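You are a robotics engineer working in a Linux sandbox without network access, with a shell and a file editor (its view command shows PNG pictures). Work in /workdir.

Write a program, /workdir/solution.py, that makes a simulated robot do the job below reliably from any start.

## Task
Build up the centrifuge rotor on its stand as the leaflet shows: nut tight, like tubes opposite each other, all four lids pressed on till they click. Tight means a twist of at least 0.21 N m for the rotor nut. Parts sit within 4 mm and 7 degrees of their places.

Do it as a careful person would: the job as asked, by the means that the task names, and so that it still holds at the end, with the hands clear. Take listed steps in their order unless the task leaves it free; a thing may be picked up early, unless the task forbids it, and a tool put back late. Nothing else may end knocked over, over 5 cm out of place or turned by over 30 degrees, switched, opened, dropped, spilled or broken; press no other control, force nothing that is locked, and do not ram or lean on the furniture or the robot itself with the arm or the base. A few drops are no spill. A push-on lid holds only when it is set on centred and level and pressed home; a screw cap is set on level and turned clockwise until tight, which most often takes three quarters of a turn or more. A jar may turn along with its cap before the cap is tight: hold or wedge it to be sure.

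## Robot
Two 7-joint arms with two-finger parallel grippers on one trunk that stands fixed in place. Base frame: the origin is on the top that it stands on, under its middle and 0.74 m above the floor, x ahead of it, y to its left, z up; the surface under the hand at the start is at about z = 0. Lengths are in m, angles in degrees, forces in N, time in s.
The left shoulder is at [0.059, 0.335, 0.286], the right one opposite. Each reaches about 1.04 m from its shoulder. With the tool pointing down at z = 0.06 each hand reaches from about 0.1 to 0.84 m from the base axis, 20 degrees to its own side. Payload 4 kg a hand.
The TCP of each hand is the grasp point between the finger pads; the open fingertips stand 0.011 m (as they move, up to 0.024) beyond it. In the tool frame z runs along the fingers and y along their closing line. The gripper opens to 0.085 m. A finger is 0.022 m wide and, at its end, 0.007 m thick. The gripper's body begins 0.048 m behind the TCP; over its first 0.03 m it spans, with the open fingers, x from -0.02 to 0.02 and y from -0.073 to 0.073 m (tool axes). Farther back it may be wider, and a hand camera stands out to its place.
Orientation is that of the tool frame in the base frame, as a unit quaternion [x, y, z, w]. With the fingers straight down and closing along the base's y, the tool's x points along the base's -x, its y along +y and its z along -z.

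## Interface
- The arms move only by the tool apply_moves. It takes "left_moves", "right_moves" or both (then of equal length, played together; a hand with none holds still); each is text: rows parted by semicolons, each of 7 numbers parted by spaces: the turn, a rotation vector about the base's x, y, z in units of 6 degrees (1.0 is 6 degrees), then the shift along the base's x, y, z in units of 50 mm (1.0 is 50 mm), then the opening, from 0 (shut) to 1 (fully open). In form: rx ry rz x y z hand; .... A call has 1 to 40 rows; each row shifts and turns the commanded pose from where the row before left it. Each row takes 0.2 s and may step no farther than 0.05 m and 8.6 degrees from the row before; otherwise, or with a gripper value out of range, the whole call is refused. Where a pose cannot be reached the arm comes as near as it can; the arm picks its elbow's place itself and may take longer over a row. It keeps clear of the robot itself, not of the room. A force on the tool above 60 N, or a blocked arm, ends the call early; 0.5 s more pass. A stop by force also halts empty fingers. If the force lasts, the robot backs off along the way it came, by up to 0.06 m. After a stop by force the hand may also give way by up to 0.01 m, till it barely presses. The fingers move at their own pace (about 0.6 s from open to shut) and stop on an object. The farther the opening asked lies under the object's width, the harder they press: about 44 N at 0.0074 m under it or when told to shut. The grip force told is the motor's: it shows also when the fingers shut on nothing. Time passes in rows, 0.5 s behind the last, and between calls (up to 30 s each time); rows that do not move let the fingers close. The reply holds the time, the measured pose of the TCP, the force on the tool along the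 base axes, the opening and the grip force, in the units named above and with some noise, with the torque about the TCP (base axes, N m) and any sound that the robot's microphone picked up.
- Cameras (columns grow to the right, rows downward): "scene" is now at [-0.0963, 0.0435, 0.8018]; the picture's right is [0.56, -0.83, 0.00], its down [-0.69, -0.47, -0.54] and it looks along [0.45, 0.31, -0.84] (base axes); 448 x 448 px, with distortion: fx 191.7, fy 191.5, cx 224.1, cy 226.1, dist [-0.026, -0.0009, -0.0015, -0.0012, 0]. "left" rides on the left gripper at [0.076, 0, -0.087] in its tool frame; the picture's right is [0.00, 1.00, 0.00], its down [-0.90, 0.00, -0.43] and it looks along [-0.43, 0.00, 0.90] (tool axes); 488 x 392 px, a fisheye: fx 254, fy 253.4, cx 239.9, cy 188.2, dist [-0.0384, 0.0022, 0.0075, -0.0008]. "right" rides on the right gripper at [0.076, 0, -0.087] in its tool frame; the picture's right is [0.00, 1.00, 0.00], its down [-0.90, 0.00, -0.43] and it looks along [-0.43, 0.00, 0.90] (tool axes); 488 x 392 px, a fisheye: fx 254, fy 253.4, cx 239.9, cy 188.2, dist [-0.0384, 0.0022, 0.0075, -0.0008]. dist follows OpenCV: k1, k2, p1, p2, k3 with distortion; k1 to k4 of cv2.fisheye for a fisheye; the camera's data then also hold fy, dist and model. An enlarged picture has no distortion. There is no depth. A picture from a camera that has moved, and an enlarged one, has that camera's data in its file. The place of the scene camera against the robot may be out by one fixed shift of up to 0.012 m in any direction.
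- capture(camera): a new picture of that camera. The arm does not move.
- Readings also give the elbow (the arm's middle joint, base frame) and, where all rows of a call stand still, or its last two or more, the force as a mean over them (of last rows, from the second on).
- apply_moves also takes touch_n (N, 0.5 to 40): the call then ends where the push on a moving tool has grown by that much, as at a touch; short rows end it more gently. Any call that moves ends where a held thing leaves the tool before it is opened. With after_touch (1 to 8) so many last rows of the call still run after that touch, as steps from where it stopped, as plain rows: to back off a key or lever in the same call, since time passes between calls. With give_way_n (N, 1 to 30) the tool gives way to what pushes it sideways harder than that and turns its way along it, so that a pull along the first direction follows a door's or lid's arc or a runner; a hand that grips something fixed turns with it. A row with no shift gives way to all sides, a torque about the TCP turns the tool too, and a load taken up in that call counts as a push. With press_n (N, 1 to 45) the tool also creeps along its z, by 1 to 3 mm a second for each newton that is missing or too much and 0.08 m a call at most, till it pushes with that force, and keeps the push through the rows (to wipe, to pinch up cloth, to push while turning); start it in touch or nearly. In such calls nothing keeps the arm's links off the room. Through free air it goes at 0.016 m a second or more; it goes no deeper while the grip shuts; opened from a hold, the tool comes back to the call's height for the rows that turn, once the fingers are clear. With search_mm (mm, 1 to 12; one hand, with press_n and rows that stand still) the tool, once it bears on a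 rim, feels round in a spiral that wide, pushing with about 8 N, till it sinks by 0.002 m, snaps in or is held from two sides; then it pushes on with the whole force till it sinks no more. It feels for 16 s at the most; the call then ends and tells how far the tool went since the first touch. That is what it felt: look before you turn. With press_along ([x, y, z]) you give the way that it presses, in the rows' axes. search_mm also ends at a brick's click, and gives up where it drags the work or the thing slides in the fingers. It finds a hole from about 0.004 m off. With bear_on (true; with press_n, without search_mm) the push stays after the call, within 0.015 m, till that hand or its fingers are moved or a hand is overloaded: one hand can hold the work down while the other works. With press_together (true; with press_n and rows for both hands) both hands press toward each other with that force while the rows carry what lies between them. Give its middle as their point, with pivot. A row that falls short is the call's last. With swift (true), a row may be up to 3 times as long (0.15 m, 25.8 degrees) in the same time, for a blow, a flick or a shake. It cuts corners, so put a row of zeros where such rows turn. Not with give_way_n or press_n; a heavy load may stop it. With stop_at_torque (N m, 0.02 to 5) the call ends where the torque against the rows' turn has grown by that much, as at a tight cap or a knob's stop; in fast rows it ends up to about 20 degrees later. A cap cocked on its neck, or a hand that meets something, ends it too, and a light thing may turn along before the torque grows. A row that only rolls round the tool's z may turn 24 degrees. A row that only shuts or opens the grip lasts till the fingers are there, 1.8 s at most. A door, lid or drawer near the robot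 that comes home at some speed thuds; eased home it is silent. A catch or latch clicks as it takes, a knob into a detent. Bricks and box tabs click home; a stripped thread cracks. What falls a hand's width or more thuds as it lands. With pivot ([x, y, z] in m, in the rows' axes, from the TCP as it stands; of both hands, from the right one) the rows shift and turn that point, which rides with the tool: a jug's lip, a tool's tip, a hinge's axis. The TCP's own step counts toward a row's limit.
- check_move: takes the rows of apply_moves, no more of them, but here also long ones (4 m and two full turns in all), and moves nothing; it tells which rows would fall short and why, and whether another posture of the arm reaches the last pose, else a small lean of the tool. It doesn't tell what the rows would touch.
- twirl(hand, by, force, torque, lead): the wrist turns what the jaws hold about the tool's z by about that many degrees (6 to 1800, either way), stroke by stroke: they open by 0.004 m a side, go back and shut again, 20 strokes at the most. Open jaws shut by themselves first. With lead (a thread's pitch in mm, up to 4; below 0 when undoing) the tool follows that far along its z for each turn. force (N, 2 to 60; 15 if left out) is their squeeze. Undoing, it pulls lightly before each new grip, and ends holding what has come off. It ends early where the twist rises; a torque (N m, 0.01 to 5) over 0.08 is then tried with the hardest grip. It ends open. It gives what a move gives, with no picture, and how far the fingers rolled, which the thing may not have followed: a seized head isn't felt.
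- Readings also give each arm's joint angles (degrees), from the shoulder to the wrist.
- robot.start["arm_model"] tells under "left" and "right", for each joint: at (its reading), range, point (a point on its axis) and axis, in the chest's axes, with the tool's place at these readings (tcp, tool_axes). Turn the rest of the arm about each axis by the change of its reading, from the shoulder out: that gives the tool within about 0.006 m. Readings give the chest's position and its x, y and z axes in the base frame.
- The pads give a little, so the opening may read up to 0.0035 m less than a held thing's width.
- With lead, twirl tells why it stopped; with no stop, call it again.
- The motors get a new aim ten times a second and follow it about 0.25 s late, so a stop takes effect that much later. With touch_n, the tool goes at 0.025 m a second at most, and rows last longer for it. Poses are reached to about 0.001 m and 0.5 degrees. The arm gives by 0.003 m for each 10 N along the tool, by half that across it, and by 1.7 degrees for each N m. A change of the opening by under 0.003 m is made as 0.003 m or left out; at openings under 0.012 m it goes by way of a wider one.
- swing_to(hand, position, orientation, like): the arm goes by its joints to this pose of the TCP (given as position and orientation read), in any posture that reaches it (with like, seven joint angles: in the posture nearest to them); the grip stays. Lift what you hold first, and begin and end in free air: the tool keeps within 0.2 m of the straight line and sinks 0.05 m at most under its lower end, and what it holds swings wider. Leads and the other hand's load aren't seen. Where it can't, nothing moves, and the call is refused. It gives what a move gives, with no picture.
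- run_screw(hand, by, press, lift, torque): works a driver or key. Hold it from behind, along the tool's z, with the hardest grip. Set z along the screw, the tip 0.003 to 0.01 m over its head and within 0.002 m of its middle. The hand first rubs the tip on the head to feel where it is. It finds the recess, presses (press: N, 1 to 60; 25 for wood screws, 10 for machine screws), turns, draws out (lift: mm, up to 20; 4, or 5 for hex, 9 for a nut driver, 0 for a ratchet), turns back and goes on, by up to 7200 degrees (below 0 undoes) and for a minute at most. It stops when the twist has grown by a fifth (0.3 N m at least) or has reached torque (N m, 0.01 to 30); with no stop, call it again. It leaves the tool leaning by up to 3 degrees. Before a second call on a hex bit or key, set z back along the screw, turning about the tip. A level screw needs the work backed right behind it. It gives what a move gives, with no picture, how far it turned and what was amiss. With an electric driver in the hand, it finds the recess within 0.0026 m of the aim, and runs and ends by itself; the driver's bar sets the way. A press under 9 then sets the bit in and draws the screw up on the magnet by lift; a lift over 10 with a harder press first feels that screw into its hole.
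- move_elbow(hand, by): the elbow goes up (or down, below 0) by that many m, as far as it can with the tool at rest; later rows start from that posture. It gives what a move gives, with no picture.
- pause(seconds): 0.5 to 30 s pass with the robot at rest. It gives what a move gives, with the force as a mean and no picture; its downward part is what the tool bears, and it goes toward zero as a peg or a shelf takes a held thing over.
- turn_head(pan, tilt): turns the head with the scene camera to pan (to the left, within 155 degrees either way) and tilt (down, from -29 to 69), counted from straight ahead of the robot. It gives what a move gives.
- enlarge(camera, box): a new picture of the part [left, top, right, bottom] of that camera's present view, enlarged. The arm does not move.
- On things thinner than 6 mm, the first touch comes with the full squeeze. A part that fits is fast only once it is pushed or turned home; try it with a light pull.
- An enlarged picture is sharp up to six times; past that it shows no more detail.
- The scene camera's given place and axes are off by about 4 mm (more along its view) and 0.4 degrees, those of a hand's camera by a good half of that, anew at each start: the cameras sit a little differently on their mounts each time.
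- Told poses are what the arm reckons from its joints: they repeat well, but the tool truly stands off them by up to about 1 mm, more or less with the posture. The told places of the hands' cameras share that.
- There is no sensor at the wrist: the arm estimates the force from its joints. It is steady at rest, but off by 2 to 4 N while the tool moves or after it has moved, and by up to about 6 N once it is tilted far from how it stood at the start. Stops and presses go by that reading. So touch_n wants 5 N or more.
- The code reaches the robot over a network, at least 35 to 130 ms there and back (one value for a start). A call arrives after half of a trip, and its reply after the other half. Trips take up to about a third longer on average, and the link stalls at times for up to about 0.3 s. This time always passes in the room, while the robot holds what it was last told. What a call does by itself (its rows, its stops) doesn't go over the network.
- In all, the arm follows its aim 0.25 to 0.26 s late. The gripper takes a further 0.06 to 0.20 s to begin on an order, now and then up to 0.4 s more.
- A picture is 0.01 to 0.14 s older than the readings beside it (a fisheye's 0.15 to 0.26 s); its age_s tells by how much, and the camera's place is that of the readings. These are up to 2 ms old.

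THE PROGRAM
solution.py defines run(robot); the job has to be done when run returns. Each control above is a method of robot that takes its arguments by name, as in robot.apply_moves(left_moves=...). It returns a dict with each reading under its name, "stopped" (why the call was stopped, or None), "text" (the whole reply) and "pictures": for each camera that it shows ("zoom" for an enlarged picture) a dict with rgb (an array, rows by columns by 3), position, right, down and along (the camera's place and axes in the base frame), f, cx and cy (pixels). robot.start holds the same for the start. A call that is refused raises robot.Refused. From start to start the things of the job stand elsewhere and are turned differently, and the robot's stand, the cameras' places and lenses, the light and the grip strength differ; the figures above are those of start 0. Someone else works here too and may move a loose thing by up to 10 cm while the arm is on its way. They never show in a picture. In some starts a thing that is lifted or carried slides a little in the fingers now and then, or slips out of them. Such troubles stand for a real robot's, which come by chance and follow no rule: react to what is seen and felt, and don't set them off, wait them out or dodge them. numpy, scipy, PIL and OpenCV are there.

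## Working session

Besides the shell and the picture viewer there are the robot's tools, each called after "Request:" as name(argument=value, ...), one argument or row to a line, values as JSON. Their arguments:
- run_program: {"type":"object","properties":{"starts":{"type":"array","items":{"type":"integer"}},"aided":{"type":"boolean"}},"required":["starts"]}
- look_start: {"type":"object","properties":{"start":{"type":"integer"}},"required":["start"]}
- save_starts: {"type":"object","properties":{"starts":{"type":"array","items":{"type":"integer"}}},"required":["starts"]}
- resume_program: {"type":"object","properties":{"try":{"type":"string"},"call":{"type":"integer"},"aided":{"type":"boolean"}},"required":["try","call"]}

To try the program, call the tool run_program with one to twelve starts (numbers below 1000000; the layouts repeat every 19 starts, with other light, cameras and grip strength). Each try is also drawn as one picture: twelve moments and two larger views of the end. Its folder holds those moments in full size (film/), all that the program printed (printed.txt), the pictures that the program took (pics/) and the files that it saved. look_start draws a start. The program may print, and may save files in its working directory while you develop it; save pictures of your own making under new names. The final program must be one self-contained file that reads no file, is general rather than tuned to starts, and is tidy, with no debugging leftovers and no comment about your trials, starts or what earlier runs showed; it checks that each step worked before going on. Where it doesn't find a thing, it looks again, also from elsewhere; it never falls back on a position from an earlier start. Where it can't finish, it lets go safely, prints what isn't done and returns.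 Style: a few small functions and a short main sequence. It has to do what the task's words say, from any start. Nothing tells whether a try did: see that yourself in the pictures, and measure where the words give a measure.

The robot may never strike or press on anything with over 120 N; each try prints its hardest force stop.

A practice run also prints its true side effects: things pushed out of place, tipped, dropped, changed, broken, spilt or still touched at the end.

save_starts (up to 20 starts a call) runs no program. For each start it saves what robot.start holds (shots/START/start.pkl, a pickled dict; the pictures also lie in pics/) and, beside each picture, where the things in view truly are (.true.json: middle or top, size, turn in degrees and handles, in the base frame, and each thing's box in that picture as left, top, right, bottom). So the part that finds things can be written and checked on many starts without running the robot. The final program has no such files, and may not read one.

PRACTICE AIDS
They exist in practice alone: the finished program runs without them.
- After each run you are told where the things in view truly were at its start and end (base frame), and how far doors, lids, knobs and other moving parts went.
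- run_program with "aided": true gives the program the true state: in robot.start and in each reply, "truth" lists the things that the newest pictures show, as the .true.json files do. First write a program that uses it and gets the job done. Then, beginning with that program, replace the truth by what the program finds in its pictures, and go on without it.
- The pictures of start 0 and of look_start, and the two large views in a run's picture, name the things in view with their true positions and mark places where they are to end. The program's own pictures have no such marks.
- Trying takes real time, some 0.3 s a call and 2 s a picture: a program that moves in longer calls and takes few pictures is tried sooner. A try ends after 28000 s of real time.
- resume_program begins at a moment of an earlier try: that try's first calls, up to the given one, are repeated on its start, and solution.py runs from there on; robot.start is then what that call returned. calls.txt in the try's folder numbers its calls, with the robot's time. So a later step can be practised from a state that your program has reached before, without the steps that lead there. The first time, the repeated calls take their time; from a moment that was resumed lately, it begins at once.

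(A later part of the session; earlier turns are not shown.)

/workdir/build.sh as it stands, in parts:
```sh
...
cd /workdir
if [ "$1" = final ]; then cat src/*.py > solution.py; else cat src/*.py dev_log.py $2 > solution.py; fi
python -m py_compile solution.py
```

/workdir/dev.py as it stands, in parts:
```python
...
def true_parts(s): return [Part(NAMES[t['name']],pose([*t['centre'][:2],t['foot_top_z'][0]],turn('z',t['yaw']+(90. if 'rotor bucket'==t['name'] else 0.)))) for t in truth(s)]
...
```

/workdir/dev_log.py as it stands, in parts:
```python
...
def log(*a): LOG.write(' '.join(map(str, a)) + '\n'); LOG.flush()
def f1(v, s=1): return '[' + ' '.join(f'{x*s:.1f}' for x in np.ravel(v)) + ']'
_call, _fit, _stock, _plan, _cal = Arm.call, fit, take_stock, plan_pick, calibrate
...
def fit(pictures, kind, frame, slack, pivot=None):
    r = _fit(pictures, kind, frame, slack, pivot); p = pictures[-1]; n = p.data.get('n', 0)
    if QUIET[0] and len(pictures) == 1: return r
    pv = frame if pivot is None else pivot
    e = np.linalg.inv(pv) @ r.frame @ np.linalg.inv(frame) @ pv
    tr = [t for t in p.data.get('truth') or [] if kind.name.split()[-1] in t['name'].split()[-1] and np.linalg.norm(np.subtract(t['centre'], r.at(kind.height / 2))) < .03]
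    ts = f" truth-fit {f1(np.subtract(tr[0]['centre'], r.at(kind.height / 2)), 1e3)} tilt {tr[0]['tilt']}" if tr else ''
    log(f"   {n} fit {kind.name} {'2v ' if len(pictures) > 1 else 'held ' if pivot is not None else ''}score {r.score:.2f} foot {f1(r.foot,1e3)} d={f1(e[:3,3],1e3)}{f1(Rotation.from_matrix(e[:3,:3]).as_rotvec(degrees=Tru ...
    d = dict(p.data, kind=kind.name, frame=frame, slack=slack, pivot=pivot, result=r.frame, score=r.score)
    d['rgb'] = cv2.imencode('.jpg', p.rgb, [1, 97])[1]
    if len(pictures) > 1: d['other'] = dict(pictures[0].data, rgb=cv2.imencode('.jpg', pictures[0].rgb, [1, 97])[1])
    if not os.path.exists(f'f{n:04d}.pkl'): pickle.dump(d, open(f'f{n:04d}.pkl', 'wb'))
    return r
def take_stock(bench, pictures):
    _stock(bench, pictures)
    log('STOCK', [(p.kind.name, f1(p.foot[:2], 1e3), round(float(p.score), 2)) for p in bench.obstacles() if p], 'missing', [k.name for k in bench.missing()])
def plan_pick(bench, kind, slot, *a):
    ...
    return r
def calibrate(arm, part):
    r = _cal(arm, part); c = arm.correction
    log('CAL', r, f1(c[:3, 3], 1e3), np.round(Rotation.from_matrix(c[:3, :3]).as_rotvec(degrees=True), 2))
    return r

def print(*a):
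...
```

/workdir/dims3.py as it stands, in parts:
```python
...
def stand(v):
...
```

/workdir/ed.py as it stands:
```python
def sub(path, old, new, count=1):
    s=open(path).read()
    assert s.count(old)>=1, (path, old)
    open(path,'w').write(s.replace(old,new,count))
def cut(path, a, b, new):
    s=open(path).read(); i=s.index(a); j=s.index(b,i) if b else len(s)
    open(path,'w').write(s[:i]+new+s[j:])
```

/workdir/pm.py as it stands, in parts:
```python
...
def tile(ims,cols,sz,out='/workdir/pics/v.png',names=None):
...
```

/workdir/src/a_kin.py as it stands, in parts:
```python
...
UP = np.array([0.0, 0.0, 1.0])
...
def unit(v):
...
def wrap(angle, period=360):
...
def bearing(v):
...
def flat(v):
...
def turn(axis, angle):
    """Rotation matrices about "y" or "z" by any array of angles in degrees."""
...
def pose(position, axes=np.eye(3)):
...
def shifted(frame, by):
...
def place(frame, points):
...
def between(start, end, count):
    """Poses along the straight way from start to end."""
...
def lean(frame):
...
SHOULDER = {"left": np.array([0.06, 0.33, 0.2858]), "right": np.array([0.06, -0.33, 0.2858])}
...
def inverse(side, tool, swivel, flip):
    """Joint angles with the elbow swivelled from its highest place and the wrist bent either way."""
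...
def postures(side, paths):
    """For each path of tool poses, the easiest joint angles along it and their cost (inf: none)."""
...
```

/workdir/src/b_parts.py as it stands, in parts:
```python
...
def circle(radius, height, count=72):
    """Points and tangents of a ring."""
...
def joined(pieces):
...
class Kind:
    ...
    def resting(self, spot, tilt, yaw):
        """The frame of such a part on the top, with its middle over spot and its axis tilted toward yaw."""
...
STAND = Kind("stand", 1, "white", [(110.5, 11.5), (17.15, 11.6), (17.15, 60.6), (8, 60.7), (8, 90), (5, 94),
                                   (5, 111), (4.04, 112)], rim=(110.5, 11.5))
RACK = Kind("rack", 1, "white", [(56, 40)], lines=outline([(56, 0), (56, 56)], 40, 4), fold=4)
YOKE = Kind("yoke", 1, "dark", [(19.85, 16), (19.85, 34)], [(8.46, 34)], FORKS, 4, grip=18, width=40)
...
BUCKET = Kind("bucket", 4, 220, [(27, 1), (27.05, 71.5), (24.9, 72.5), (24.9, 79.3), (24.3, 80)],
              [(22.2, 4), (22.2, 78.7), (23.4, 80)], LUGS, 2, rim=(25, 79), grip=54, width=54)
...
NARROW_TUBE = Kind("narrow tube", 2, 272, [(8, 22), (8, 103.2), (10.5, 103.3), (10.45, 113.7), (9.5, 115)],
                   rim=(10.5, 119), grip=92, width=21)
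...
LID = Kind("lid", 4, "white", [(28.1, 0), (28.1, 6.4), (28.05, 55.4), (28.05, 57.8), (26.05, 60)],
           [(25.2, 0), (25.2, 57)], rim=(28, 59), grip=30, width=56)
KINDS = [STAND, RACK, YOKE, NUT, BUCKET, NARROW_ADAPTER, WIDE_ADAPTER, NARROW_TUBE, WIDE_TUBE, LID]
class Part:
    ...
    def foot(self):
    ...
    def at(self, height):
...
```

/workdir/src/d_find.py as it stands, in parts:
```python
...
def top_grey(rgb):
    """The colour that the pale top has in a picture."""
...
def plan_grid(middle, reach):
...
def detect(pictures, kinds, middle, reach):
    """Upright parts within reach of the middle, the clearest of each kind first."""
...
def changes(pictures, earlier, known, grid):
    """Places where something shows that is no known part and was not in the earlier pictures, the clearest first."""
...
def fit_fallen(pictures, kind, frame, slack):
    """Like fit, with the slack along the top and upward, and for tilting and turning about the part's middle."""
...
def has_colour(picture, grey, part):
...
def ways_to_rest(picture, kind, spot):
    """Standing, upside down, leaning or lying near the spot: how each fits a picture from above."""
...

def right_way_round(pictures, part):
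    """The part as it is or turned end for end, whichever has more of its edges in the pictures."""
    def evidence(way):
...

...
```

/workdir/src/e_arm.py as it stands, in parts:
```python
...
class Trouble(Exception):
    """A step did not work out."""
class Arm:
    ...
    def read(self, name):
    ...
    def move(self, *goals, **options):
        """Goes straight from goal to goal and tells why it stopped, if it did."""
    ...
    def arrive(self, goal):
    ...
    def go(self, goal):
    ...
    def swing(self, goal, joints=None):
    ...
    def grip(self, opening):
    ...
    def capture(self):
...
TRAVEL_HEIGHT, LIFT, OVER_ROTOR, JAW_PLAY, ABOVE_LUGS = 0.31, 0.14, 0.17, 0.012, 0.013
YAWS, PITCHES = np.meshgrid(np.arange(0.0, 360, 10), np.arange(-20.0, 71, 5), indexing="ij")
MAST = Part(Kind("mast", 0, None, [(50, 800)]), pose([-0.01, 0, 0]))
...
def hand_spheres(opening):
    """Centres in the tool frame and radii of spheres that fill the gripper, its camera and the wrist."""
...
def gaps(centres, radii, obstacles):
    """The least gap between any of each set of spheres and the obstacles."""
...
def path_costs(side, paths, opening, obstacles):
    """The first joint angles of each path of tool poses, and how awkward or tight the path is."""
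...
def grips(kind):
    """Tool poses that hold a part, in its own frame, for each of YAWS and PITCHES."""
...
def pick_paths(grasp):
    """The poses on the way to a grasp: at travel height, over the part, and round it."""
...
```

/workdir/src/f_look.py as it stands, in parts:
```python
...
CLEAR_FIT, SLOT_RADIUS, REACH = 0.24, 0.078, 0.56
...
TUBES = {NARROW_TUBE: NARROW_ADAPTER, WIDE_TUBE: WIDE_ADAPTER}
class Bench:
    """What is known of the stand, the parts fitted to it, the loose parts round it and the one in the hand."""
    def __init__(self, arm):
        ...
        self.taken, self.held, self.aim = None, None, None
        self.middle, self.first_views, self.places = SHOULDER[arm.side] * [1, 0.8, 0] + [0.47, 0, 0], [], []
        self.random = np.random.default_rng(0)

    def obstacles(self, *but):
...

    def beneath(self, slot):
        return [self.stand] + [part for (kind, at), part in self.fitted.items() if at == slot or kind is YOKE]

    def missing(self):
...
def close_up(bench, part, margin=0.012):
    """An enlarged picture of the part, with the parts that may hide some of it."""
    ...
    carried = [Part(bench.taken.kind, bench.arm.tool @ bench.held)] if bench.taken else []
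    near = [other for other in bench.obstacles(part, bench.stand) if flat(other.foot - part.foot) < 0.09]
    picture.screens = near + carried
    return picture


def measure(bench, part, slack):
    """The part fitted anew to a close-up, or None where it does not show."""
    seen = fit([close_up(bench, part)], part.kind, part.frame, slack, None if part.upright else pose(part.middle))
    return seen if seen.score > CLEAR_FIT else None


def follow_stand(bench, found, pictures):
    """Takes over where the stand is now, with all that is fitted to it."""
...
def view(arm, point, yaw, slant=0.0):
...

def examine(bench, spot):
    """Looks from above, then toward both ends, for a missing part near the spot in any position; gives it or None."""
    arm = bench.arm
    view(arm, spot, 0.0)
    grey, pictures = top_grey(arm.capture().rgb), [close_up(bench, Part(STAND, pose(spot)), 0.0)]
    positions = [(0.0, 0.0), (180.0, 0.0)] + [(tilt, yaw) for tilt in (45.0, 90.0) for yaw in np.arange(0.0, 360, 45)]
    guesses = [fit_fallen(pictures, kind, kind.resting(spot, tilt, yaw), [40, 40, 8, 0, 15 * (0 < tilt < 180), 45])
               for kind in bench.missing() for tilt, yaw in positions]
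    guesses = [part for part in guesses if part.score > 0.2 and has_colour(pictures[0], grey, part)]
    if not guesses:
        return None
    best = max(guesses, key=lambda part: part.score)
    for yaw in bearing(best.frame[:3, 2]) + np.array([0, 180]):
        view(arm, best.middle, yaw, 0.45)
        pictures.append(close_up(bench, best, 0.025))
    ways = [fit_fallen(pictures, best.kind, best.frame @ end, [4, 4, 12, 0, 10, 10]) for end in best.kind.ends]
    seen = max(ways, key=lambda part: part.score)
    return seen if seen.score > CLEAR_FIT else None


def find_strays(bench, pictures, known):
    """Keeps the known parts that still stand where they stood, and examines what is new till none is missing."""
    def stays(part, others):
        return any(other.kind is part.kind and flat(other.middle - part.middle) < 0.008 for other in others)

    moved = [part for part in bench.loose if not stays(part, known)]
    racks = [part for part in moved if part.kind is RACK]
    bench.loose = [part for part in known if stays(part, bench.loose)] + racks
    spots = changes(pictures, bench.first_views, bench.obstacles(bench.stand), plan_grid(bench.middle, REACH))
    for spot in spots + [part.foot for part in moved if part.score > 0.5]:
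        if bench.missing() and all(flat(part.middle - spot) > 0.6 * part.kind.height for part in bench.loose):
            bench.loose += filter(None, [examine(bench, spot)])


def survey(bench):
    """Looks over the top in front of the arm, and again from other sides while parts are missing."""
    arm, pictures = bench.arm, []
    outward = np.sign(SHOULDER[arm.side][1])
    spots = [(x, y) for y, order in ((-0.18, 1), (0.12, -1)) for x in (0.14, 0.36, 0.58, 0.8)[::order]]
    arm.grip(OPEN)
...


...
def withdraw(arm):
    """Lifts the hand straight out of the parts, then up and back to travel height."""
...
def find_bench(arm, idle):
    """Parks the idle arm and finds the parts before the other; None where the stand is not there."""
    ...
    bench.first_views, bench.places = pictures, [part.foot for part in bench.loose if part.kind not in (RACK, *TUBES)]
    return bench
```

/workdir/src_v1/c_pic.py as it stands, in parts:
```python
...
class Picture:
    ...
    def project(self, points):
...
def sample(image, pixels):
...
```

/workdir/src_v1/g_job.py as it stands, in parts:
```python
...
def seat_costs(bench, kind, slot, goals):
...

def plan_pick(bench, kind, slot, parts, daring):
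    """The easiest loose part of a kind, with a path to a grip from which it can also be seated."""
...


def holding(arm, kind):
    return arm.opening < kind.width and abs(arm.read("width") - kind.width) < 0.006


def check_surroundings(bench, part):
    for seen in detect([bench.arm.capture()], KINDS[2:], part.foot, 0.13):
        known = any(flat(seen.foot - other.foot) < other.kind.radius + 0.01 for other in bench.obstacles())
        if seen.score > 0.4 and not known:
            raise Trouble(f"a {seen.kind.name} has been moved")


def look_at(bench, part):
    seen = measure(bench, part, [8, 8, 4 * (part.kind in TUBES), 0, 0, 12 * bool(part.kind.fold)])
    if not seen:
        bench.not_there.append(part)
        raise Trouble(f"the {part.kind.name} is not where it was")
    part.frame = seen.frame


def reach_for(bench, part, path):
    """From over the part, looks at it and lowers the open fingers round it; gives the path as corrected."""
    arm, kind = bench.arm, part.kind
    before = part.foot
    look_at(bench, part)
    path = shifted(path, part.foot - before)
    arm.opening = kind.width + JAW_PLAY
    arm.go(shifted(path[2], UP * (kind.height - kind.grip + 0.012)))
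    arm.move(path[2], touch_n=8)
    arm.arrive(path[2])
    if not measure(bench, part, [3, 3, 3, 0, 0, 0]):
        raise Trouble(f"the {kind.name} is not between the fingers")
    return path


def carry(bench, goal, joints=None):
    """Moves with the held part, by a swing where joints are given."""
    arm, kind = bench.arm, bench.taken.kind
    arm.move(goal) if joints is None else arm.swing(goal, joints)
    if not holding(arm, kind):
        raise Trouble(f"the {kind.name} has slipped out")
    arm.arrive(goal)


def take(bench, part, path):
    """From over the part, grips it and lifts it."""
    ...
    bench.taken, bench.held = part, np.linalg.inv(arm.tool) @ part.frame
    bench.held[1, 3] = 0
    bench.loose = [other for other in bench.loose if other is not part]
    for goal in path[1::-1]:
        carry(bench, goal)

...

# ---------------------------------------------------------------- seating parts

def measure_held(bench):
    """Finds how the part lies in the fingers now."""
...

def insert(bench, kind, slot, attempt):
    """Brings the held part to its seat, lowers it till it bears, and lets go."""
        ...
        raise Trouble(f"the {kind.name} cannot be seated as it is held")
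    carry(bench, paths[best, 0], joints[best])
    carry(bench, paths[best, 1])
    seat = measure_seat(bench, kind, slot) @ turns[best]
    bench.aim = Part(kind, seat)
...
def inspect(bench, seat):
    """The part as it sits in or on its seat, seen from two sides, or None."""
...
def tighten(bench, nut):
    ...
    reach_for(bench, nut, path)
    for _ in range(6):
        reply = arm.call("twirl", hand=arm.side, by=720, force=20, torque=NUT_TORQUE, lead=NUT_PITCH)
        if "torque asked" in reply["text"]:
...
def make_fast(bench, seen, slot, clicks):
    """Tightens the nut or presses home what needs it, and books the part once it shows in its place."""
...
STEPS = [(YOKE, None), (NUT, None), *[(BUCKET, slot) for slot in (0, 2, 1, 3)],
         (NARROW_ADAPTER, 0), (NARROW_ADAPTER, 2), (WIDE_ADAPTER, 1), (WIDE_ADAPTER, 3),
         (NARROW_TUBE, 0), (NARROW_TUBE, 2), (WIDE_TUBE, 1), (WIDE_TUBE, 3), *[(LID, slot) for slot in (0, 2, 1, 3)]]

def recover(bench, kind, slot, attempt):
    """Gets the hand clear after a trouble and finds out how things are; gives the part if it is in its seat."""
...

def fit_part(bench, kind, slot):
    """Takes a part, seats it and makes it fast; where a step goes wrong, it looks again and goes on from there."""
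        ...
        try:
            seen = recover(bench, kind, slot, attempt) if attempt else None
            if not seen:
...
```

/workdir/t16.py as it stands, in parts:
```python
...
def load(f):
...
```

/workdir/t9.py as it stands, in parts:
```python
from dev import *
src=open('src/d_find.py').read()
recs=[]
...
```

```bash
cd /workdir && python - <<'E'
from ed import *
cut('src/d_find.py','def right_way_round(',None,'''def hollowness(pictures, part):
    """How much the end that should be open looks so, from -1 to 1; a lid's tells only when it faces the camera."""
    kind = part.kind
    end, least = (0.0, 0.5) if kind is LID else (kind.height, 0.1)
    disc = place(part.frame, joined(circle(share * kind.width, end, 24) for share in np.linspace(0.05, 0.42, 6))[0])
    facing = [p for p in pictures if unit(p.eye - disc[0]) @ unit(part.at(end) - part.middle) > least]
    spreads = [np.log(sample(cv2.blur(p.rgb, (3, 3)), p.project(disc)[None]).sum(-1) + 30.0).std() for p in facing]
    return min(np.mean(spreads) / 0.09 - 1, 1) if spreads and len(kind.inside) else 0


def right_way_round(pictures, part):
    ways = [fit_fallen(pictures, part.kind, part.frame @ end, [2, 2, 2, 0, 2, 2]) for end in part.kind.ends]
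    return max(ways, key=lambda way: way.score + 0.2 * hollowness(pictures, way))
''')
f='src/f_look.py'
cut(f,'def examine(','def survey(','''def examine(bench, spot):
    """Looks from above and from three sides for a missing part near the spot, however it rests; gives it or None."""
    def likely(parts):
        known = bench.obstacles(bench.stand)
        parts = [part for part in parts if has_colour(pictures[0], bench.grey, part) and part.middle[2] > 0.004]
        parts = [part for part in parts if part.kind in TUBES or gaps(part.middle[None, None], 0, known)[0] > 0.005]
        return sorted(parts, key=lambda part: 0.06 * (part.kind is LID) - part.score)

    view(bench.arm, spot, 0.0)
    pictures = [close_up(bench, Part(STAND, pose(spot)), 0.0)]
    guesses = [part for kind in bench.missing() for part in likely(ways_to_rest(pictures[0], kind, spot))[:4]]
    for yaw in (0.0, 120.0, 240.0) if guesses else ():
        view(bench.arm, spot, yaw, 0.45)
        pictures.append(close_up(bench, Part(STAND, pose(spot)), 0.0))
    for part in likely(fit_fallen(pictures, part.kind, part.frame, [6, 6, 14, 0, 16, 10]) for part in guesses)[:1]:
        seen = right_way_round(pictures, part)
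        if seen.score > CLEAR_FIT + 0.06 * (seen.kind is LID):
            return seen


def find_strays(bench, pictures, known):
    """Keeps the known parts that still stand where they stood, and examines what is new till none is missing."""
    def stays(part, others):
        return any(other.kind is part.kind and flat(other.middle - part.middle) < 0.008 for other in others)

    moved = [part for part in bench.loose if not stays(part, known)]
    bench.loose = [part for part in known if stays(part, bench.loose)] + [part for part in moved if part.kind is RACK]
    tried, grid = [], plan_grid(bench.middle, REACH)
    while bench.missing() and len(tried) < 8:
        spots = [part.foot for part in moved if part.kind in bench.missing() and part.score > 0.5]
        spots += changes(pictures, bench.first_views, bench.obstacles(bench.stand), grid)
        spots = [spot for spot in spots if all(flat(spot - other) > 0.025 for other in tried)]
        if not spots:
            return
        tried.append(spots[0])
        bench.loose += filter(None, [examine(bench, spots[0])])


''')
sub(f,'''        self.middle, self.first_views, self.places = SHOULDER[arm.side] * [1, 0.8, 0] + [0.47, 0, 0], [], []
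''','''        self.middle = SHOULDER[arm.side] * [1, 0.8, 0] + [0.47, 0, 0]
        self.first_views, self.places, self.grey = [], [], None
''')
sub(f,'''    return bench''','''    bench.grey = np.median([top_grey(picture.rgb) for picture in pictures], 0)
    return bench''')
sub(f,'''if flat(other.foot - part.foot) < 0.09]''','''if flat(other.foot - part.foot) < 0.09]''')

f='src/e_arm.py'
sub(f,'np.arange(-20.0, 71, 5)','np.arange(-20.0, 151, 5)')

f='src/g_job.py'
cut(f,'def plan_pick(','def holding(','''def grip_costs(bench, kind, slot):
    """For each grip, how hard the part is to seat from it (inf: not at all)."""
    costs, usable = np.full(YAWS.shape, np.inf), PITCHES <= 70
    costs[usable] = seat_costs(bench, kind, slot, bench.seat(kind, slot) @ grips(kind)[usable])[2]
    fold = 2 if kind is BUCKET else len(YAWS)
    costs = np.tile(costs.reshape(fold, -1).min(0), fold).reshape(YAWS.shape)
    askew = abs(wrap(YAWS, 180))
    return costs + (kind is BUCKET) * np.where(askew > 30, 12, (askew / 20) ** 2)


def grasp_options(part, later):
    """Tool poses that take the part as it rests, and their costs with those of what comes later."""
    kind, inverted = part.kind, lean(part.frame) > 135
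    grasps = part.frame @ kind.ends[int(inverted)] @ grips(kind)
    costs = later + (PITCHES / np.where(PITCHES < 0, 8, 25)) ** 2 + np.where(inverted & (PITCHES < 45), np.inf, 0)
    if not part.upright and not inverted:
        corner = 0.011 * (abs(grasps[..., 2, 2]) + abs(grasps[..., 2, 0]))
        grasps = shifted(grasps, np.maximum(corner + 0.003 - kind.width / 2, 0)[..., None] * UP)
        costs = costs + 2 * ((180 - lean(grasps)) / 25) ** 2 + (grasps[..., 2, 1] / 0.2) ** 2
    usable = np.isfinite(costs) & (lean(grasps) > 105)
    return grasps[usable], costs[usable]


def plan_pick(bench, parts, later, daring):
    """The easiest of the parts, the path to its grasp and the joints that start it; None where there is no way."""
    plans = []
    for part in parts:
        grasps, costs = grasp_options(part, later)
        if len(grasps):
            axis = np.linspace(part.foot, part.at(part.kind.height), 5)[None]
            around = [other for other in bench.obstacles(part) if gaps(axis, 0, [other])[0] > 0]
            paths = pick_paths(grasps)
            joints, tight = path_costs(bench.arm.side, paths, part.kind.width + JAW_PLAY, around)
            costs = costs + tight + daring * bench.random.random(len(costs))
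            plans.append((costs.min(), part, paths[costs.argmin()], joints[costs.argmin()]))
    cost, *plan = min(plans, key=lambda plan: plan[0], default=[np.inf])
    return plan if cost < np.inf else None


''')
cut(f,'def check_surroundings(','# ---------------------------------------------------------------- seating parts','''def check_surroundings(bench, part):
    """Makes sure that nothing new stands round the part or on its way to the stand."""
    middle, reach = (part.foot + bench.stand.foot) / 2, flat(part.foot - bench.stand.foot) / 2 + 0.1
    for seen in detect([bench.arm.capture()], KINDS[2:], middle, reach):
        known = any(flat(seen.foot - other.middle) < other.kind.radius + 0.015 for other in bench.obstacles())
        if seen.score > 0.4 and not known and flat(seen.foot - bench.stand.foot) > STAND.radius + 0.04:
            raise Trouble(f"a {seen.kind.name} has been moved")


def look_at(bench, part):
    twist = 12 * bool(part.kind.fold or not part.upright)
    seen = measure(bench, part, [8, 8, 4 * (part.kind in TUBES and part.upright), 0, 0, twist])
    if not seen:
        bench.loose.remove(part)
        raise Trouble(f"the {part.kind.name} is not where it was")
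    part.frame = seen.frame


def reach_for(bench, part, path):
    """From over the part, looks at it and lowers the open fingers round it."""
    arm, kind, before = bench.arm, part.kind, part.frame
    look_at(bench, part)
    grasp = shifted(path[2], part.foot - before[:3, 3]) if part.upright else part.frame @ np.linalg.inv(before) @ path[2]
    arm.opening = kind.width + JAW_PLAY
    arm.go(shifted(grasp, UP * (max(kind.height - kind.grip, 0 if part.upright else kind.width) + 0.012)))
    arm.move(grasp, touch_n=8)
    arm.arrive(grasp)
    if not measure(bench, part, [3, 3, 3, 0, 0, 0]):
        raise Trouble(f"the {kind.name} is not between the fingers")


def carry(bench, *goals, joints=None):
    """Moves with the held part, by a swing where joints are given."""
    arm, kind = bench.arm, bench.taken.kind
    arm.move(*goals) if joints is None else arm.swing(*goals, joints)
    if not holding(arm, kind):
        raise Trouble(f"the {kind.name} has slipped out")
    arm.arrive(goals[-1])


def is_clear(bench, tools):
    """Whether the hand and its part keep off all things at these tool poses."""
    centres, radii = hand_spheres(bench.taken.kind.width)
    hull = place(bench.held, bench.taken.kind.hull())
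    return gaps(place(tools, np.r_[centres, hull]), np.r_[radii, 0 * hull[:, 0]], bench.obstacles()).min() > 0.016


def lift_out(bench):
    """Carries the taken part up to the stand, no higher than the things on the way ask for, and lifts it there."""
    tool, part = bench.arm.tool, bench.taken
    ahead = (bench.stand.foot - part.middle) * [1, 1, 0]
    ahead = unit(ahead) * max(flat(ahead) - STAND.radius - part.kind.radius - 0.03, 0)
    way, top = between(tool, shifted(tool, ahead), 30), max(OVER_ROTOR - part.foot[2], 0.06)
    lift = next((lift for lift in np.arange(0.025, top, 0.015) if is_clear(bench, shifted(way, lift * UP))), top)
    carry(bench, *shifted(way[[0, -1]], lift * UP), shifted(way[-1], top * UP))


def take(bench, parts, later, attempt):
    """Grips the easiest of the parts and lifts it out; False where none can be gripped."""
    arm = bench.arm
    for turn_known in (not any(part.kind is BUCKET for part in parts), True):
        plan = plan_pick(bench, parts, later, 2 * attempt)
        if not plan:
            return False
        part, path, joints = plan
        withdraw(arm)
        arm.swing(path[0], joints)
        arm.go(path[1])
        if turn_known:
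            break
        look_at(bench, part)
        parts = [part]
    if attempt < 2:
        check_surroundings(bench, part)
    reach_for(bench, part, path)
    arm.grip(part.kind.width - 0.012 if part.kind.width > 0.03 else 0)
    bench.taken, bench.held = part, np.linalg.inv(arm.tool) @ part.frame
    bench.held[1, 3] -= (bench.held @ [0, 0, part.kind.grip, 1])[1]
    bench.loose.remove(part)
    lift_out(bench)
    return True


def let_go(bench):
    bench.arm.grip(bench.taken.kind.width + JAW_PLAY)
    bench.taken = None
    withdraw(bench.arm)


def set_down(bench):
    """Stands the held part on a place that has come free, or lays it there where it or the grip asks for that."""
    arm, kind, others = bench.arm, bench.taken.kind, bench.obstacles()
    room = np.minimum(gaps(np.array(bench.places)[:, None], 0, others), kind.radius + 0.07)
    spot = bench.places[np.argmax(room - 0.1 * abs(flat(bench.places - SHOULDER[arm.side]) - 0.45))]
    level = pose(np.zeros(3), turn("z", 90 - bearing(bench.held[1, :3])))
    tilts = {YOKE: [0.0], NARROW_TUBE: [90.0, -90.0]}.get(kind, [0.0, 90.0, -90.0])
    frames = np.array([kind.resting(spot, tilt, yaw) @ level for tilt in tilts for yaw in YAWS[:, 0]])
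    paths = pick_paths(frames @ np.linalg.inv(bench.held))
    joints, costs = path_costs(arm.side, paths, kind.width + JAW_PLAY, others)
    best = (costs + lean(frames) / 10).argmin()
    if costs[best] == np.inf:
        raise Trouble(f"the {kind.name} cannot be set down as it is held")
    withdraw(arm)
    carry(bench, paths[best, 0], joints=joints[best])
    carry(bench, paths[best, 1])
    arm.move(shifted(paths[best, 2], -0.004 * UP), touch_n=8)
    bench.loose.append(Part(kind, frames[best]))
    let_go(bench)


def pick(bench, kind, slot, attempt):
    """Takes a part by a grip from which it can be seated; where there is none, it first sets the part down anew."""
    seating = grip_costs(bench, kind, slot)
    for _ in range(3):
        parts = [part for part in bench.loose if part.kind is kind]
        parts = [part for part in parts if flat(part.middle - bench.stand.foot) < STAND.radius] or parts
        if take(bench, [part for part in parts if lean(part.frame) <= 135], seating, attempt):
            return
        if not take(bench, parts, np.zeros(YAWS.shape), attempt):
            break
        measure_held(bench)
        set_down(bench)
    raise Trouble(f"no {kind.name} can be taken")


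''')
sub(f,'''    carry(bench, paths[best, 0], joints[best])
    carry(bench, paths[best, 1])
    seat =''','''    bring(bench, paths[best], joints[best])
    seat =''')
sub(f,'''def insert(''','''def bring(bench, path, joints):
    """Carries the part to where its seat shows: straight where the arm can and the way is clear, else by a swing."""
    arm, way = bench.arm, between(bench.arm.tool, path[1], 12)
    along, cost = postures(arm.side, np.r_[way, path[2:]][None])
    now = arm.read("joint angles")
    if not (cost[0] < 5 and along[0, 0, 5] * now[5] > 0 and abs(along[0, 0, 6] - now[6]) < 90 and is_clear(bench, way)):
        withdraw(arm)
        carry(bench, path[0], joints=joints)
    carry(bench, path[1])


def insert(''')
sub(f,'''    return seen if seen.score > CLEAR_FIT else None


def at_home''','''    return seen if seen.score > CLEAR_FIT and has_colour(pictures[0], bench.grey, seen) else None


def at_home''')
cut(f,'def recover(','def fit_part(','''def recover(bench, kind, attempt, clicks):
    """Gets the hand clear after a trouble and finds out how things are; gives the part if it is in its seat."""
    arm = bench.arm
    if bench.taken and not holding(arm, kind):
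        bench.taken = None
    withdraw(arm)
    if bench.taken and attempt % 3 == 0:
        set_down(bench)
    if bench.taken:
        return None
    seen = bench.aim and inspect(bench, bench.aim)
    if seen and attempt % 3 == 2 and not (kind is LID and arm.clicks > clicks):
        bench.loose.append(seen)
        return None
    if not seen:
        withdraw(arm)
        survey(bench)
    return seen


''')
sub(f,'recover(bench, kind, slot, attempt) if','recover(bench, kind, attempt, clicks) if')
sub(f,'range(6):\n        try','range(8):\n        try')
E
grep -n "reach_for" src/*.py; sed -n '/^def tighten/,/^def press_home/p' src/g_job.py
```

```text
src/g_job.py:72:def reach_for(bench, part, path):
src/g_job.py:128:    reach_for(bench, part, path)
src/g_job.py:297:    reach_for(bench, nut, path)
def tighten(bench, nut):
    arm, path = bench.arm, hover_upright(bench, nut)
    arm.go(path[1])
    reach_for(bench, nut, path)
    for _ in range(6):
        reply = arm.call("twirl", hand=arm.side, by=720, force=20, torque=NUT_TORQUE, lead=NUT_PITCH)
        if "torque asked" in reply["text"]:
            return
    raise Trouble("the nut does not come tight")


def press_home(arm, part, force):
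```

```bash
cd /workdir && python - <<'E'
from ed import *
f='src/g_job.py'
sub(f,'''        bench.loose.remove(part)
        raise''','''        bench.forget(part)
        raise''')
sub(f,'''    bench.held[1, 3] -= (bench.held @ [0, 0, part.kind.grip, 1])[1]
    bench.loose.remove(part)
''','''    bench.held[1, 3] = 0
    bench.forget(part)
''')
sub('src/f_look.py','''    def beneath(self''','''    def forget(self, part):
        self.loose = [other for other in self.loose if other is not part]

    def beneath(self''')
cut(f,'def recover(',None,'''def recover(bench, attempt):
    """Gets the hand clear after a trouble and finds out how things are; gives the part if it is in its seat."""
    if bench.taken and not holding(bench.arm, bench.taken.kind):
        bench.taken = None
    withdraw(bench.arm)
    if bench.taken and attempt % 3 == 0:
        set_down(bench)
    if bench.taken:
        return None
    seen = bench.aim and inspect(bench, bench.aim)
    if not seen:
        withdraw(bench.arm)
        survey(bench)
    return seen


def fit_part(bench, kind, slot):
    """Takes a part, seats it and makes it fast; where a step goes wrong, it looks again and goes on from there."""
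    clicks, bench.aim = bench.arm.clicks, None
    for attempt in range(8):
        try:
            seen = recover(bench, attempt) if attempt else None
            if seen and attempt % 3 == 2 and not (kind is LID and bench.arm.clicks > clicks):
                take(bench, [seen], grip_costs(bench, kind, slot), attempt)
            elif not seen and not bench.taken:
                pick(bench, kind, slot, attempt)
            if bench.taken:
                insert(bench, kind, slot, attempt)
                seen = inspect(bench, bench.aim)
            if not seen:
                raise Trouble(f"the {kind.name} is not in its seat")
            make_fast(bench, seen, slot, clicks)
            return True
        except Trouble as trouble:
            print(f"Looking again: {trouble}")
    return False


def give_up(bench, steps):
    """Sets down what the hand still holds, and tells what is left undone."""
    try:
        if bench and bench.taken and holding(bench.arm, bench.taken.kind):
            set_down(bench)
        elif bench:
            withdraw(bench.arm)
    except Trouble as trouble:
        print(f"Stopping: {trouble}")
    print("Not fitted:", ", ".join(kind.name for kind, _ in steps))


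def run(robot):
    arms = [Arm(robot, side) for side in ("left", "right")][::1 if robot.start["head pan, tilt"][0] > 0 else -1]
    bench = find_bench(*arms) or find_bench(*arms[::-1])
    for done, step in enumerate(STEPS):
        if not bench or not fit_part(bench, *step):
            return give_up(bench, STEPS[done:])
    print("The rotor is built up.")
''')
s=open('dev_log.py').read()
a=s.index('def plan_pick('); b=s.index('def calibrate(')
s=s[:a]+'''def plan_pick(bench, parts, later, daring):
    r = _plan(bench, parts, later, daring)
    if not r: log('PLAN none', [(p.kind.name, f1(p.middle, 1e3), round(lean(p.frame))) for p in parts]); return r
    g = r[1][-1]
    log(f'PLAN {r[0].kind.name} {"direct" if later.any() else "move"} at {f1(r[0].middle,1e3)} tilt {lean(r[0].frame):.0f} yaw {bearing(g[:3,0]):.0f} pitch {np.degrees(np.arcsin(g[2,0])):.0f} roll {np.degrees(np.arcsin(g[2,1])):.0f}')
    return r
_ex, _cu, PICS = examine, close_up, []
def close_up(*a):
    PICS.append(_cu(*a)); del PICS[:-4]; return PICS[-1]
def examine(bench, spot):
    log('EXAMINE', f1(spot, 1e3), [k.name for k in bench.missing()]); PICS.clear(); QUIET[0] = True; t = time.time()
    try: r = _ex(bench, spot)
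    finally: QUIET[0] = False
    pickle.dump((spot, [p.data for p in PICS], bench.arm.wide.data, [k.name for k in bench.missing()], [(p.kind.name, p.frame) for p in bench.obstacles()]), open(f'e{N[0]:04d}.pkl', 'wb'))
    log('  ->', r and (r.kind.name, f1(r.middle, 1e3), 'tilt', round(lean(r.frame)), 'yaw', round(bearing(r.frame[:3, 2])), round(float(r.score), 2)), round(time.time() - t))
    return r
'''+s[b:]
s=s.replace("if QUIET[0] and len(pictures) == 1: return r","if QUIET[0]: return r")
s=s.replace("for p in bench.obstacles() if p], 'missing'","for p in [bench.stand] + bench.loose if p], 'missing'")
open('dev_log.py','w').write(s)
E
cat > mock.py <<'E'
from dev import *
import dev
class Robot:
    class Refused(Exception): pass
    def __init__(s, layout):
        s.start=pickle.load(open(f'shots/{layout}/start.pkl','rb')); s.st={k:v for k,v in s.start.items()}; s.calls=[]; s.width=None
    def _set(s,side,T,q=None):
        s.st[side+'_position']=T[:3,3].tolist(); s.st[side+'_orientation']=Rotation.from_matrix(T[:3,:3]).as_quat().tolist()
        if q is None:
            old=np.array(s.st[side+'_joint angles']); c=[inverse(side,T,sw,fl) for sw in (0,-20,20) for fl in (1,-1)]
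            q=min(c,key=lambda q:abs(q-old).sum())
        s.st[side+'_joint angles']=list(q); s.st['stopped']=None; s.st['text']=''; return s.st
    def swing_to(s,hand,position,orientation,like):
        s.calls.append(('swing',position)); return s._set(hand,pose(position,Rotation.from_quat(orientation).as_matrix()),like)
    def apply_moves(s,**k):
        side='left' if 'left_moves' in k else 'right'; rows=np.array([r.split() for r in k[side+'_moves'].split(';')],float); assert len(rows)<=40
        for r in rows:
            T=pose(s.st[side+'_position'],Rotation.from_quat(s.st[side+'_orientation']).as_matrix())
            s._set(side,pose(T[:3,3]+r[3:6]*.05,Rotation.from_rotvec(r[:3]*6,degrees=True).as_matrix()@T[:3,:3]))
        s.calls.append(('move',len(rows),s.st[side+'_position'])); return s.st
dev.holding=lambda arm,kind: True
dev.measure=lambda bench,part,slack: part
dev.measure_held=lambda bench: None
dev.check_surroundings=lambda *a: None
def make(layout):
    r=Robot(layout); side='right' if layout in (6,11,16) else 'left'; b=Bench(Arm(r,side)); parts=true_parts(layout)
    b.stand=next(p for p in parts if p.kind is STAND); b.loose=[p for p in parts if p.kind is not STAND]
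    nt=[p for p in b.loose if p.kind is NARROW_TUBE]
    b.places=[p.foot for p in b.loose if p.kind not in TUBES]
    return r,b
def book(b,kind,slot):
    b.fitted[kind,slot]=Part(kind,b.aim.frame); 
E
ls runs/010*/ | head -30; python - <<'E'
import json
print([ (t['name']) for t in json.load(open('/workdir/shots/0/pics/000_scene.true.json'))['things']])
E
grep -h -m1 STOCK runs/01[0248]*/log.txt | cut -c1-120
```

```text
runs/010_start19/:
calls.txt
film
film.png
h.pkl
hz.pkl
log.txt
pics
printed.txt
s0_w.pkl
s1_w.pkl
s2_w.pkl
s3_w.pkl
s4_w.pkl
s5_w.pkl
solution.py
z1.pkl
z4.pkl

runs/010_start21/:
calls.txt
film
film.png
h.pkl
hz.pkl
log.txt
pics
printed.txt
s0_w.pkl
s1_w.pkl
['rotor stand', 'rotor yoke', 'rotor bucket', 'wide tube adapter', 'wide harvest tube', 'rotor bucket', 'narrow tube adapter', 'narrow harvest tube', 'rotor bucket', 'wide tube adapter', 'wide harvest tube', 'rotor bucket', 'narrow tube adapter', 'narrow harvest tube', 'rotor nut', 'bucket lid']
STOCK [('stand', '[542.5 266.5]', 0.84), ('rack', '[360.0 196.5]', 0.32), ('yoke', '[782.5 224.0]', 0.33), ('nut', '[502
STOCK [('stand', '[457.5 -121.5]', 0.88), ('rack', '[662.5 -21.5]', 0.27), ('yoke', '[230.0 -66.5]', 0.38), ('nut', '[28
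STOCK [('stand', '[602.5 309.0]', 0.88), ('rack', '[370.0 214.0]', 0.39), ('yoke', '[857.5 371.5]', 0.33), ('nut', '[445
STOCK [('stand', '[600.0 286.5]', 0.85), ('rack', '[377.5 269.0]', 0.37), ('yoke', '[835.0 274.0]', 0.34), ('nut', '[682
STOCK [('stand', '[610.0 321.5]', 0.85), ('rack', '[412.5 239.0]', 0.46), ('yoke', '[872.5 264.0]', 0.36), ('nut', '[302
STOCK [('stand', '[602.5 321.5]', 0.89), ('rack', '[395.0 269.0]', 0.35), ('yoke', '[867.5 286.5]', 0.37), ('nut', '[395
STOCK [('stand', '[587.5 311.5]', 0.62), ('rack', '[375.0 224.0]', 0.35), ('yoke', '[832.5 266.5]', 0.36), ('nut', '[762
STOCK [('stand', '[487.5 -124.0]', 0.77), ('rack', '[690.0 -9.0]', 0.28), ('yoke', '[235.0 -59.0]', 0.28), ('nut', '[470
```

```bash
cd /workdir && cat > t20.py <<'E'
from mock import *
import os
RUNS=['014_start39','014_start44','014_start46','014_start50','018_start51','018_start52','018_start53','018_start54']
def bench_of(run):
    s=int(run.split('start')[1])%19; r=Robot(s); side='right' if s in (6,11,16) else 'left'; b=Bench(Arm(r,side))
    if not os.path.exists(f'stock_{run}.pkl'):
        take_stock(b,[L(f) for f in sorted(glob.glob(f'runs/{run}/w*.pkl'))[:8]])
        pickle.dump([(p.kind.name,p.frame) for p in b.obstacles()],open(f'stock_{run}.pkl','wb'))
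    K={k.name:k for k in KINDS}; parts=[Part(K[n],f) for n,f in pickle.load(open(f'stock_{run}.pkl','rb'))]
    b.stand,b.loose=parts[0],parts[1:]; b.places=[p.foot for p in b.loose if p.kind not in (RACK,*TUBES)]
    return r,b
dev.inspect=lambda bench,seat: seat
if __name__=='__main__':
  for run in [RUNS[int(a)] for a in sys.argv[1:]]:
    r,b=bench_of(run); print(run)
    for kind,slot in STEPS:
        t=time.time(); n=len(r.calls); pick(b,kind,slot,0); part=b.taken; c=r.calls[n:]; T=b.arm.tool; n=len(r.calls)
        lift=c[-1]; insert(b,kind,slot,0); sw=[x[0] for x in r.calls[n:]]
        b.fitted[kind,slot]=Part(kind,b.aim.frame)
        print(f'  {kind.name:15s} {slot} from {f1(part.foot[:2],1e3)} pitch {np.degrees(np.arcsin(T[2,0])):.0f} swings {sum(x[0]=="swing" for x in c)} lift {dev.LIFTS[-1]:.3f} leg {dev.LEG[-1]:.2f} rows {lift[1]} {"SWING" if "swing" in sw else "straight"} {time.time()-t:.1f}s')
E
cat >> mock.py <<'E'
dev.LIFTS=[];dev.LEG=[]
_carry=dev.carry
def carry(bench,*goals,joints=None):
    if len(goals)==3: dev.LIFTS.append((goals[0]-bench.arm.tool)[2,3]); dev.LEG.append(flat((goals[1]-goals[0])[:3,3]))
    _carry(bench,*goals,joints=joints)
dev.carry=carry
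E
export OMP_NUM_THREADS=1; (timeout 560 python -u t20.py 0 1 > o1.txt 2>&1 & timeout 560 python -u t20.py 4 7 > o2.txt 2>&1; wait); cat o1.txt o2.txt
```

```text
014_start39
  yoke            None from [782.5 224.0] pitch 15 swings 1 lift 0.025 leg 0.01 rows 9 straight 0.2s
  nut             None from [502.5 439.0] pitch 0 swings 1 lift 0.025 leg 0.02 rows 9 straight 0.2s
  bucket          0 from [582.5 511.5] pitch 15 swings 2 lift 0.025 leg 0.07 rows 11 straight 0.3s
  bucket          2 from [375.0 424.0] pitch 15 swings 2 lift 0.025 leg 0.05 rows 11 straight 0.3s
  bucket          1 from [367.5 314.0] pitch 15 swings 2 lift 0.025 leg 0.01 rows 9 SWING 0.2s
  bucket          3 from [145.0 194.0] pitch -20 swings 2 lift 0.145 leg 0.23 rows 19 straight 0.2s
  narrow adapter  0 from [727.5 384.0] pitch 10 swings 1 lift 0.040 leg 0.06 rows 12 straight 0.2s
  narrow adapter  2 from [852.5 506.5] pitch 25 swings 1 lift 0.115 leg 0.23 rows 19 straight 0.2s
  wide adapter    1 from [667.5 521.5] pitch 5 swings 1 lift 0.025 leg 0.12 rows 13 straight 0.2s
  wide adapter    3 from [777.5 466.5] pitch 15 swings 1 lift 0.025 leg 0.15 rows 14 straight 0.2s
  narrow tube     0 from [387.5 226.5] pitch 0 swings 1 lift 0.070 leg 0.01 rows 10 straight 0.2s
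  narrow tube     2 from [325.0 229.0] pitch 0 swings 1 lift 0.070 leg 0.07 rows 12 straight 0.2s
  wide tube       1 from [245.0 296.5] pitch 20 swings 1 lift 0.055 leg 0.14 rows 15 straight 0.2s
  wide tube       3 from [187.5 274.0] pitch 30 swings 1 lift 0.070 leg 0.20 rows 17 straight 0.2s
  lid             0 from [832.5 369.0] pitch 20 swings 1 lift 0.025 leg 0.14 rows 14 straight 0.3s
  lid             2 from [227.5 166.5] pitch 15 swings 1 lift 0.070 leg 0.16 rows 16 straight 0.3s
  lid             1 from [162.5 446.5] pitch 20 swings 1 lift 0.100 leg 0.25 rows 20 straight 0.2s
  lid             3 from [935.0 341.5] pitch 35 swings 1 lift 0.070 leg 0.23 rows 19 straight 0.2s
014_start44
  yoke            None from [230.0 -66.5] pitch 5 swings 1 lift 0.025 leg 0.00 rows 9 straight 0.2s
  nut             None from [285.0 -216.5] pitch 15 swings 1 lift 0.055 leg 0.04 rows 11 straight 0.2s
  bucket          0 from [682.5 -236.5] pitch 15 swings 2 lift 0.025 leg 0.08 rows 12 straight 0.3s
  bucket          2 from [632.5 -331.5] pitch 15 swings 2 lift 0.100 leg 0.10 rows 13 straight 0.3s
  bucket          1 from [532.5 -281.5] pitch 15 swings 2 lift 0.025 leg 0.00 rows 9 straight 0.2s
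  bucket          3 from [860.0 -74.0] pitch 35 swings 2 lift 0.145 leg 0.23 rows 19 straight 0.2s
  narrow adapter  0 from [325.0 -279.0] pitch 10 swings 1 lift 0.055 leg 0.04 rows 11 straight 0.2s
  narrow adapter  2 from [160.0 -276.5] pitch 30 swings 1 lift 0.085 leg 0.17 rows 16 straight 0.2s
  wide adapter    1 from [435.0 -324.0] pitch 0 swings 1 lift 0.025 leg 0.04 rows 10 straight 0.2s
  wide adapter    3 from [522.5 -374.0] pitch 0 swings 1 lift 0.025 leg 0.10 rows 12 straight 0.2s
  narrow tube     0 from [632.5 -54.0] pitch 5 swings 1 lift 0.070 leg 0.04 rows 11 straight 0.2s
  narrow tube     2 from [695.0 -54.0] pitch 10 swings 1 lift 0.070 leg 0.10 rows 13 straight 0.2s
  wide tube       1 from [675.0 -136.5] pitch 5 swings 1 lift 0.025 leg 0.06 rows 12 straight 0.2s
  wide tube       3 from [770.0 -19.0] pitch 20 swings 1 lift 0.070 leg 0.17 rows 16 straight 0.2s
  lid             0 from [772.5 -169.0] pitch 15 swings 1 lift 0.025 leg 0.15 rows 14 straight 0.3s
  lid             2 from [875.0 -181.5] pitch 25 swings 1 lift 0.055 leg 0.25 rows 20 straight 0.3s
  lid             1 from [245.0 -301.5] pitch 20 swings 1 lift 0.070 leg 0.11 rows 14 straight 0.3s
  lid             3 from [32.5 -224.0] pitch 35 swings 1 lift 0.100 leg 0.27 rows 20 straight 0.2s
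018_start51
  yoke            None from [872.5 264.0] pitch 25 swings 1 lift 0.025 leg 0.03 rows 10 straight 0.2s
  nut             None from [302.5 544.0] pitch 5 swings 1 lift 0.100 leg 0.22 rows 18 straight 0.2s
  bucket          0 from [490.0 514.0] pitch 15 swings 2 lift 0.025 leg 0.05 rows 11 straight 0.3s
  bucket          2 from [432.5 421.5] pitch 15 swings 2 lift 0.025 leg 0.03 rows 10 SWING 0.3s
  bucket          1 from [350.0 456.5] pitch -5 swings 2 lift 0.100 leg 0.12 rows 14 straight 0.3s
  bucket          3 from [325.0 381.5] pitch 20 swings 2 lift 0.115 leg 0.12 rows 14 SWING 0.2s
  narrow adapter  0 from [582.5 524.0] pitch 0 swings 1 lift 0.025 leg 0.04 rows 10 straight 0.2s
  narrow adapter  2 from [725.0 544.0] pitch 10 swings 1 lift 0.025 leg 0.09 rows 12 straight 0.2s
  wide adapter    1 from [465.0 591.5] pitch 0 swings 1 lift 0.025 leg 0.14 rows 14 straight 0.2s
  wide adapter    3 from [895.0 426.5] pitch 30 swings 1 lift 0.025 leg 0.14 rows 14 straight 0.2s
  narrow tube     0 from [447.5 264.0] pitch 0 swings 1 lift 0.070 leg 0.02 rows 10 straight 0.2s
  narrow tube     2 from [382.5 274.0] pitch 0 swings 1 lift 0.070 leg 0.08 rows 13 straight 0.2s
  wide tube       1 from [297.5 284.0] pitch 10 swings 1 lift 0.070 leg 0.16 rows 16 straight 0.2s
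  wide tube       3 from [202.5 306.5] pitch 25 swings 1 lift 0.070 leg 0.25 rows 20 straight 0.2s
  lid             0 from [267.5 206.5] pitch 15 swings 1 lift 0.070 leg 0.19 rows 17 straight 0.3s
  lid             2 from [852.5 511.5] pitch 25 swings 1 lift 0.040 leg 0.14 rows 15 straight 0.3s
  lid             1 from [235.0 434.0] pitch 15 swings 1 lift 0.115 leg 0.22 rows 18 straight 0.2s
  lid             3 from [1025.0 451.5] pitch 55 swings 1 lift 0.085 leg 0.27 rows 20 SWING 0.2s
018_start54
  yoke            None from [235.0 -59.0] pitch 5 swings 1 lift 0.025 leg 0.02 rows 9 straight 0.2s
  nut             None from [470.0 -379.0] pitch 0 swings 1 lift 0.100 leg 0.10 rows 13 straight 0.2s
  bucket          0 from [675.0 -336.5] pitch 15 swings 2 lift 0.100 leg 0.11 rows 14 straight 0.3s
  bucket          2 from [712.5 -161.5] pitch 15 swings 2 lift 0.025 leg 0.05 rows 11 straight 0.3s
  bucket          1 from [725.0 -256.5] pitch 15 swings 2 lift 0.025 leg 0.10 rows 12 straight 0.2s
  bucket          3 from [535.0 -296.5] pitch 10 swings 2 lift 0.025 leg 0.00 rows 9 straight 0.2s
  narrow adapter  0 from [597.5 -371.5] pitch 0 swings 1 lift 0.025 leg 0.11 rows 13 straight 0.2s
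  narrow adapter  2 from [85.0 -231.5] pitch 30 swings 1 lift 0.115 leg 0.25 rows 20 straight 0.2s
  wide adapter    1 from [337.5 -219.0] pitch 0 swings 1 lift 0.025 leg 0.02 rows 9 straight 0.2s
  wide adapter    3 from [230.0 -321.5] pitch 20 swings 1 lift 0.025 leg 0.16 rows 15 straight 0.2s
  narrow tube     0 from [657.5 -46.5] pitch 10 swings 1 lift 0.070 leg 0.04 rows 11 straight 0.2s
  narrow tube     2 from [720.0 -51.5] pitch 15 swings 1 lift 0.070 leg 0.09 rows 13 straight 0.2s
  wide tube       1 from [555.0 26.0] pitch 5 swings 1 lift 0.025 leg 0.01 rows 10 straight 0.2s
  wide tube       3 from [817.5 -134.0] pitch 25 swings 1 lift 0.025 leg 0.17 rows 15 straight 0.2s
  lid             0 from [772.5 -344.0] pitch 15 swings 1 lift 0.115 leg 0.19 rows 17 straight 0.3s
  lid             2 from [340.0 -396.5] pitch 10 swings 1 lift 0.040 leg 0.14 rows 15 straight 0.3s
  lid             1 from [227.5 -219.0] pitch 15 swings 1 lift 0.040 leg 0.11 rows 14 straight 0.2s
  lid             3 from [940.0 -14.0] pitch 45 swings 1 lift 0.085 leg 0.30 rows 21 SWING 0.2s
```

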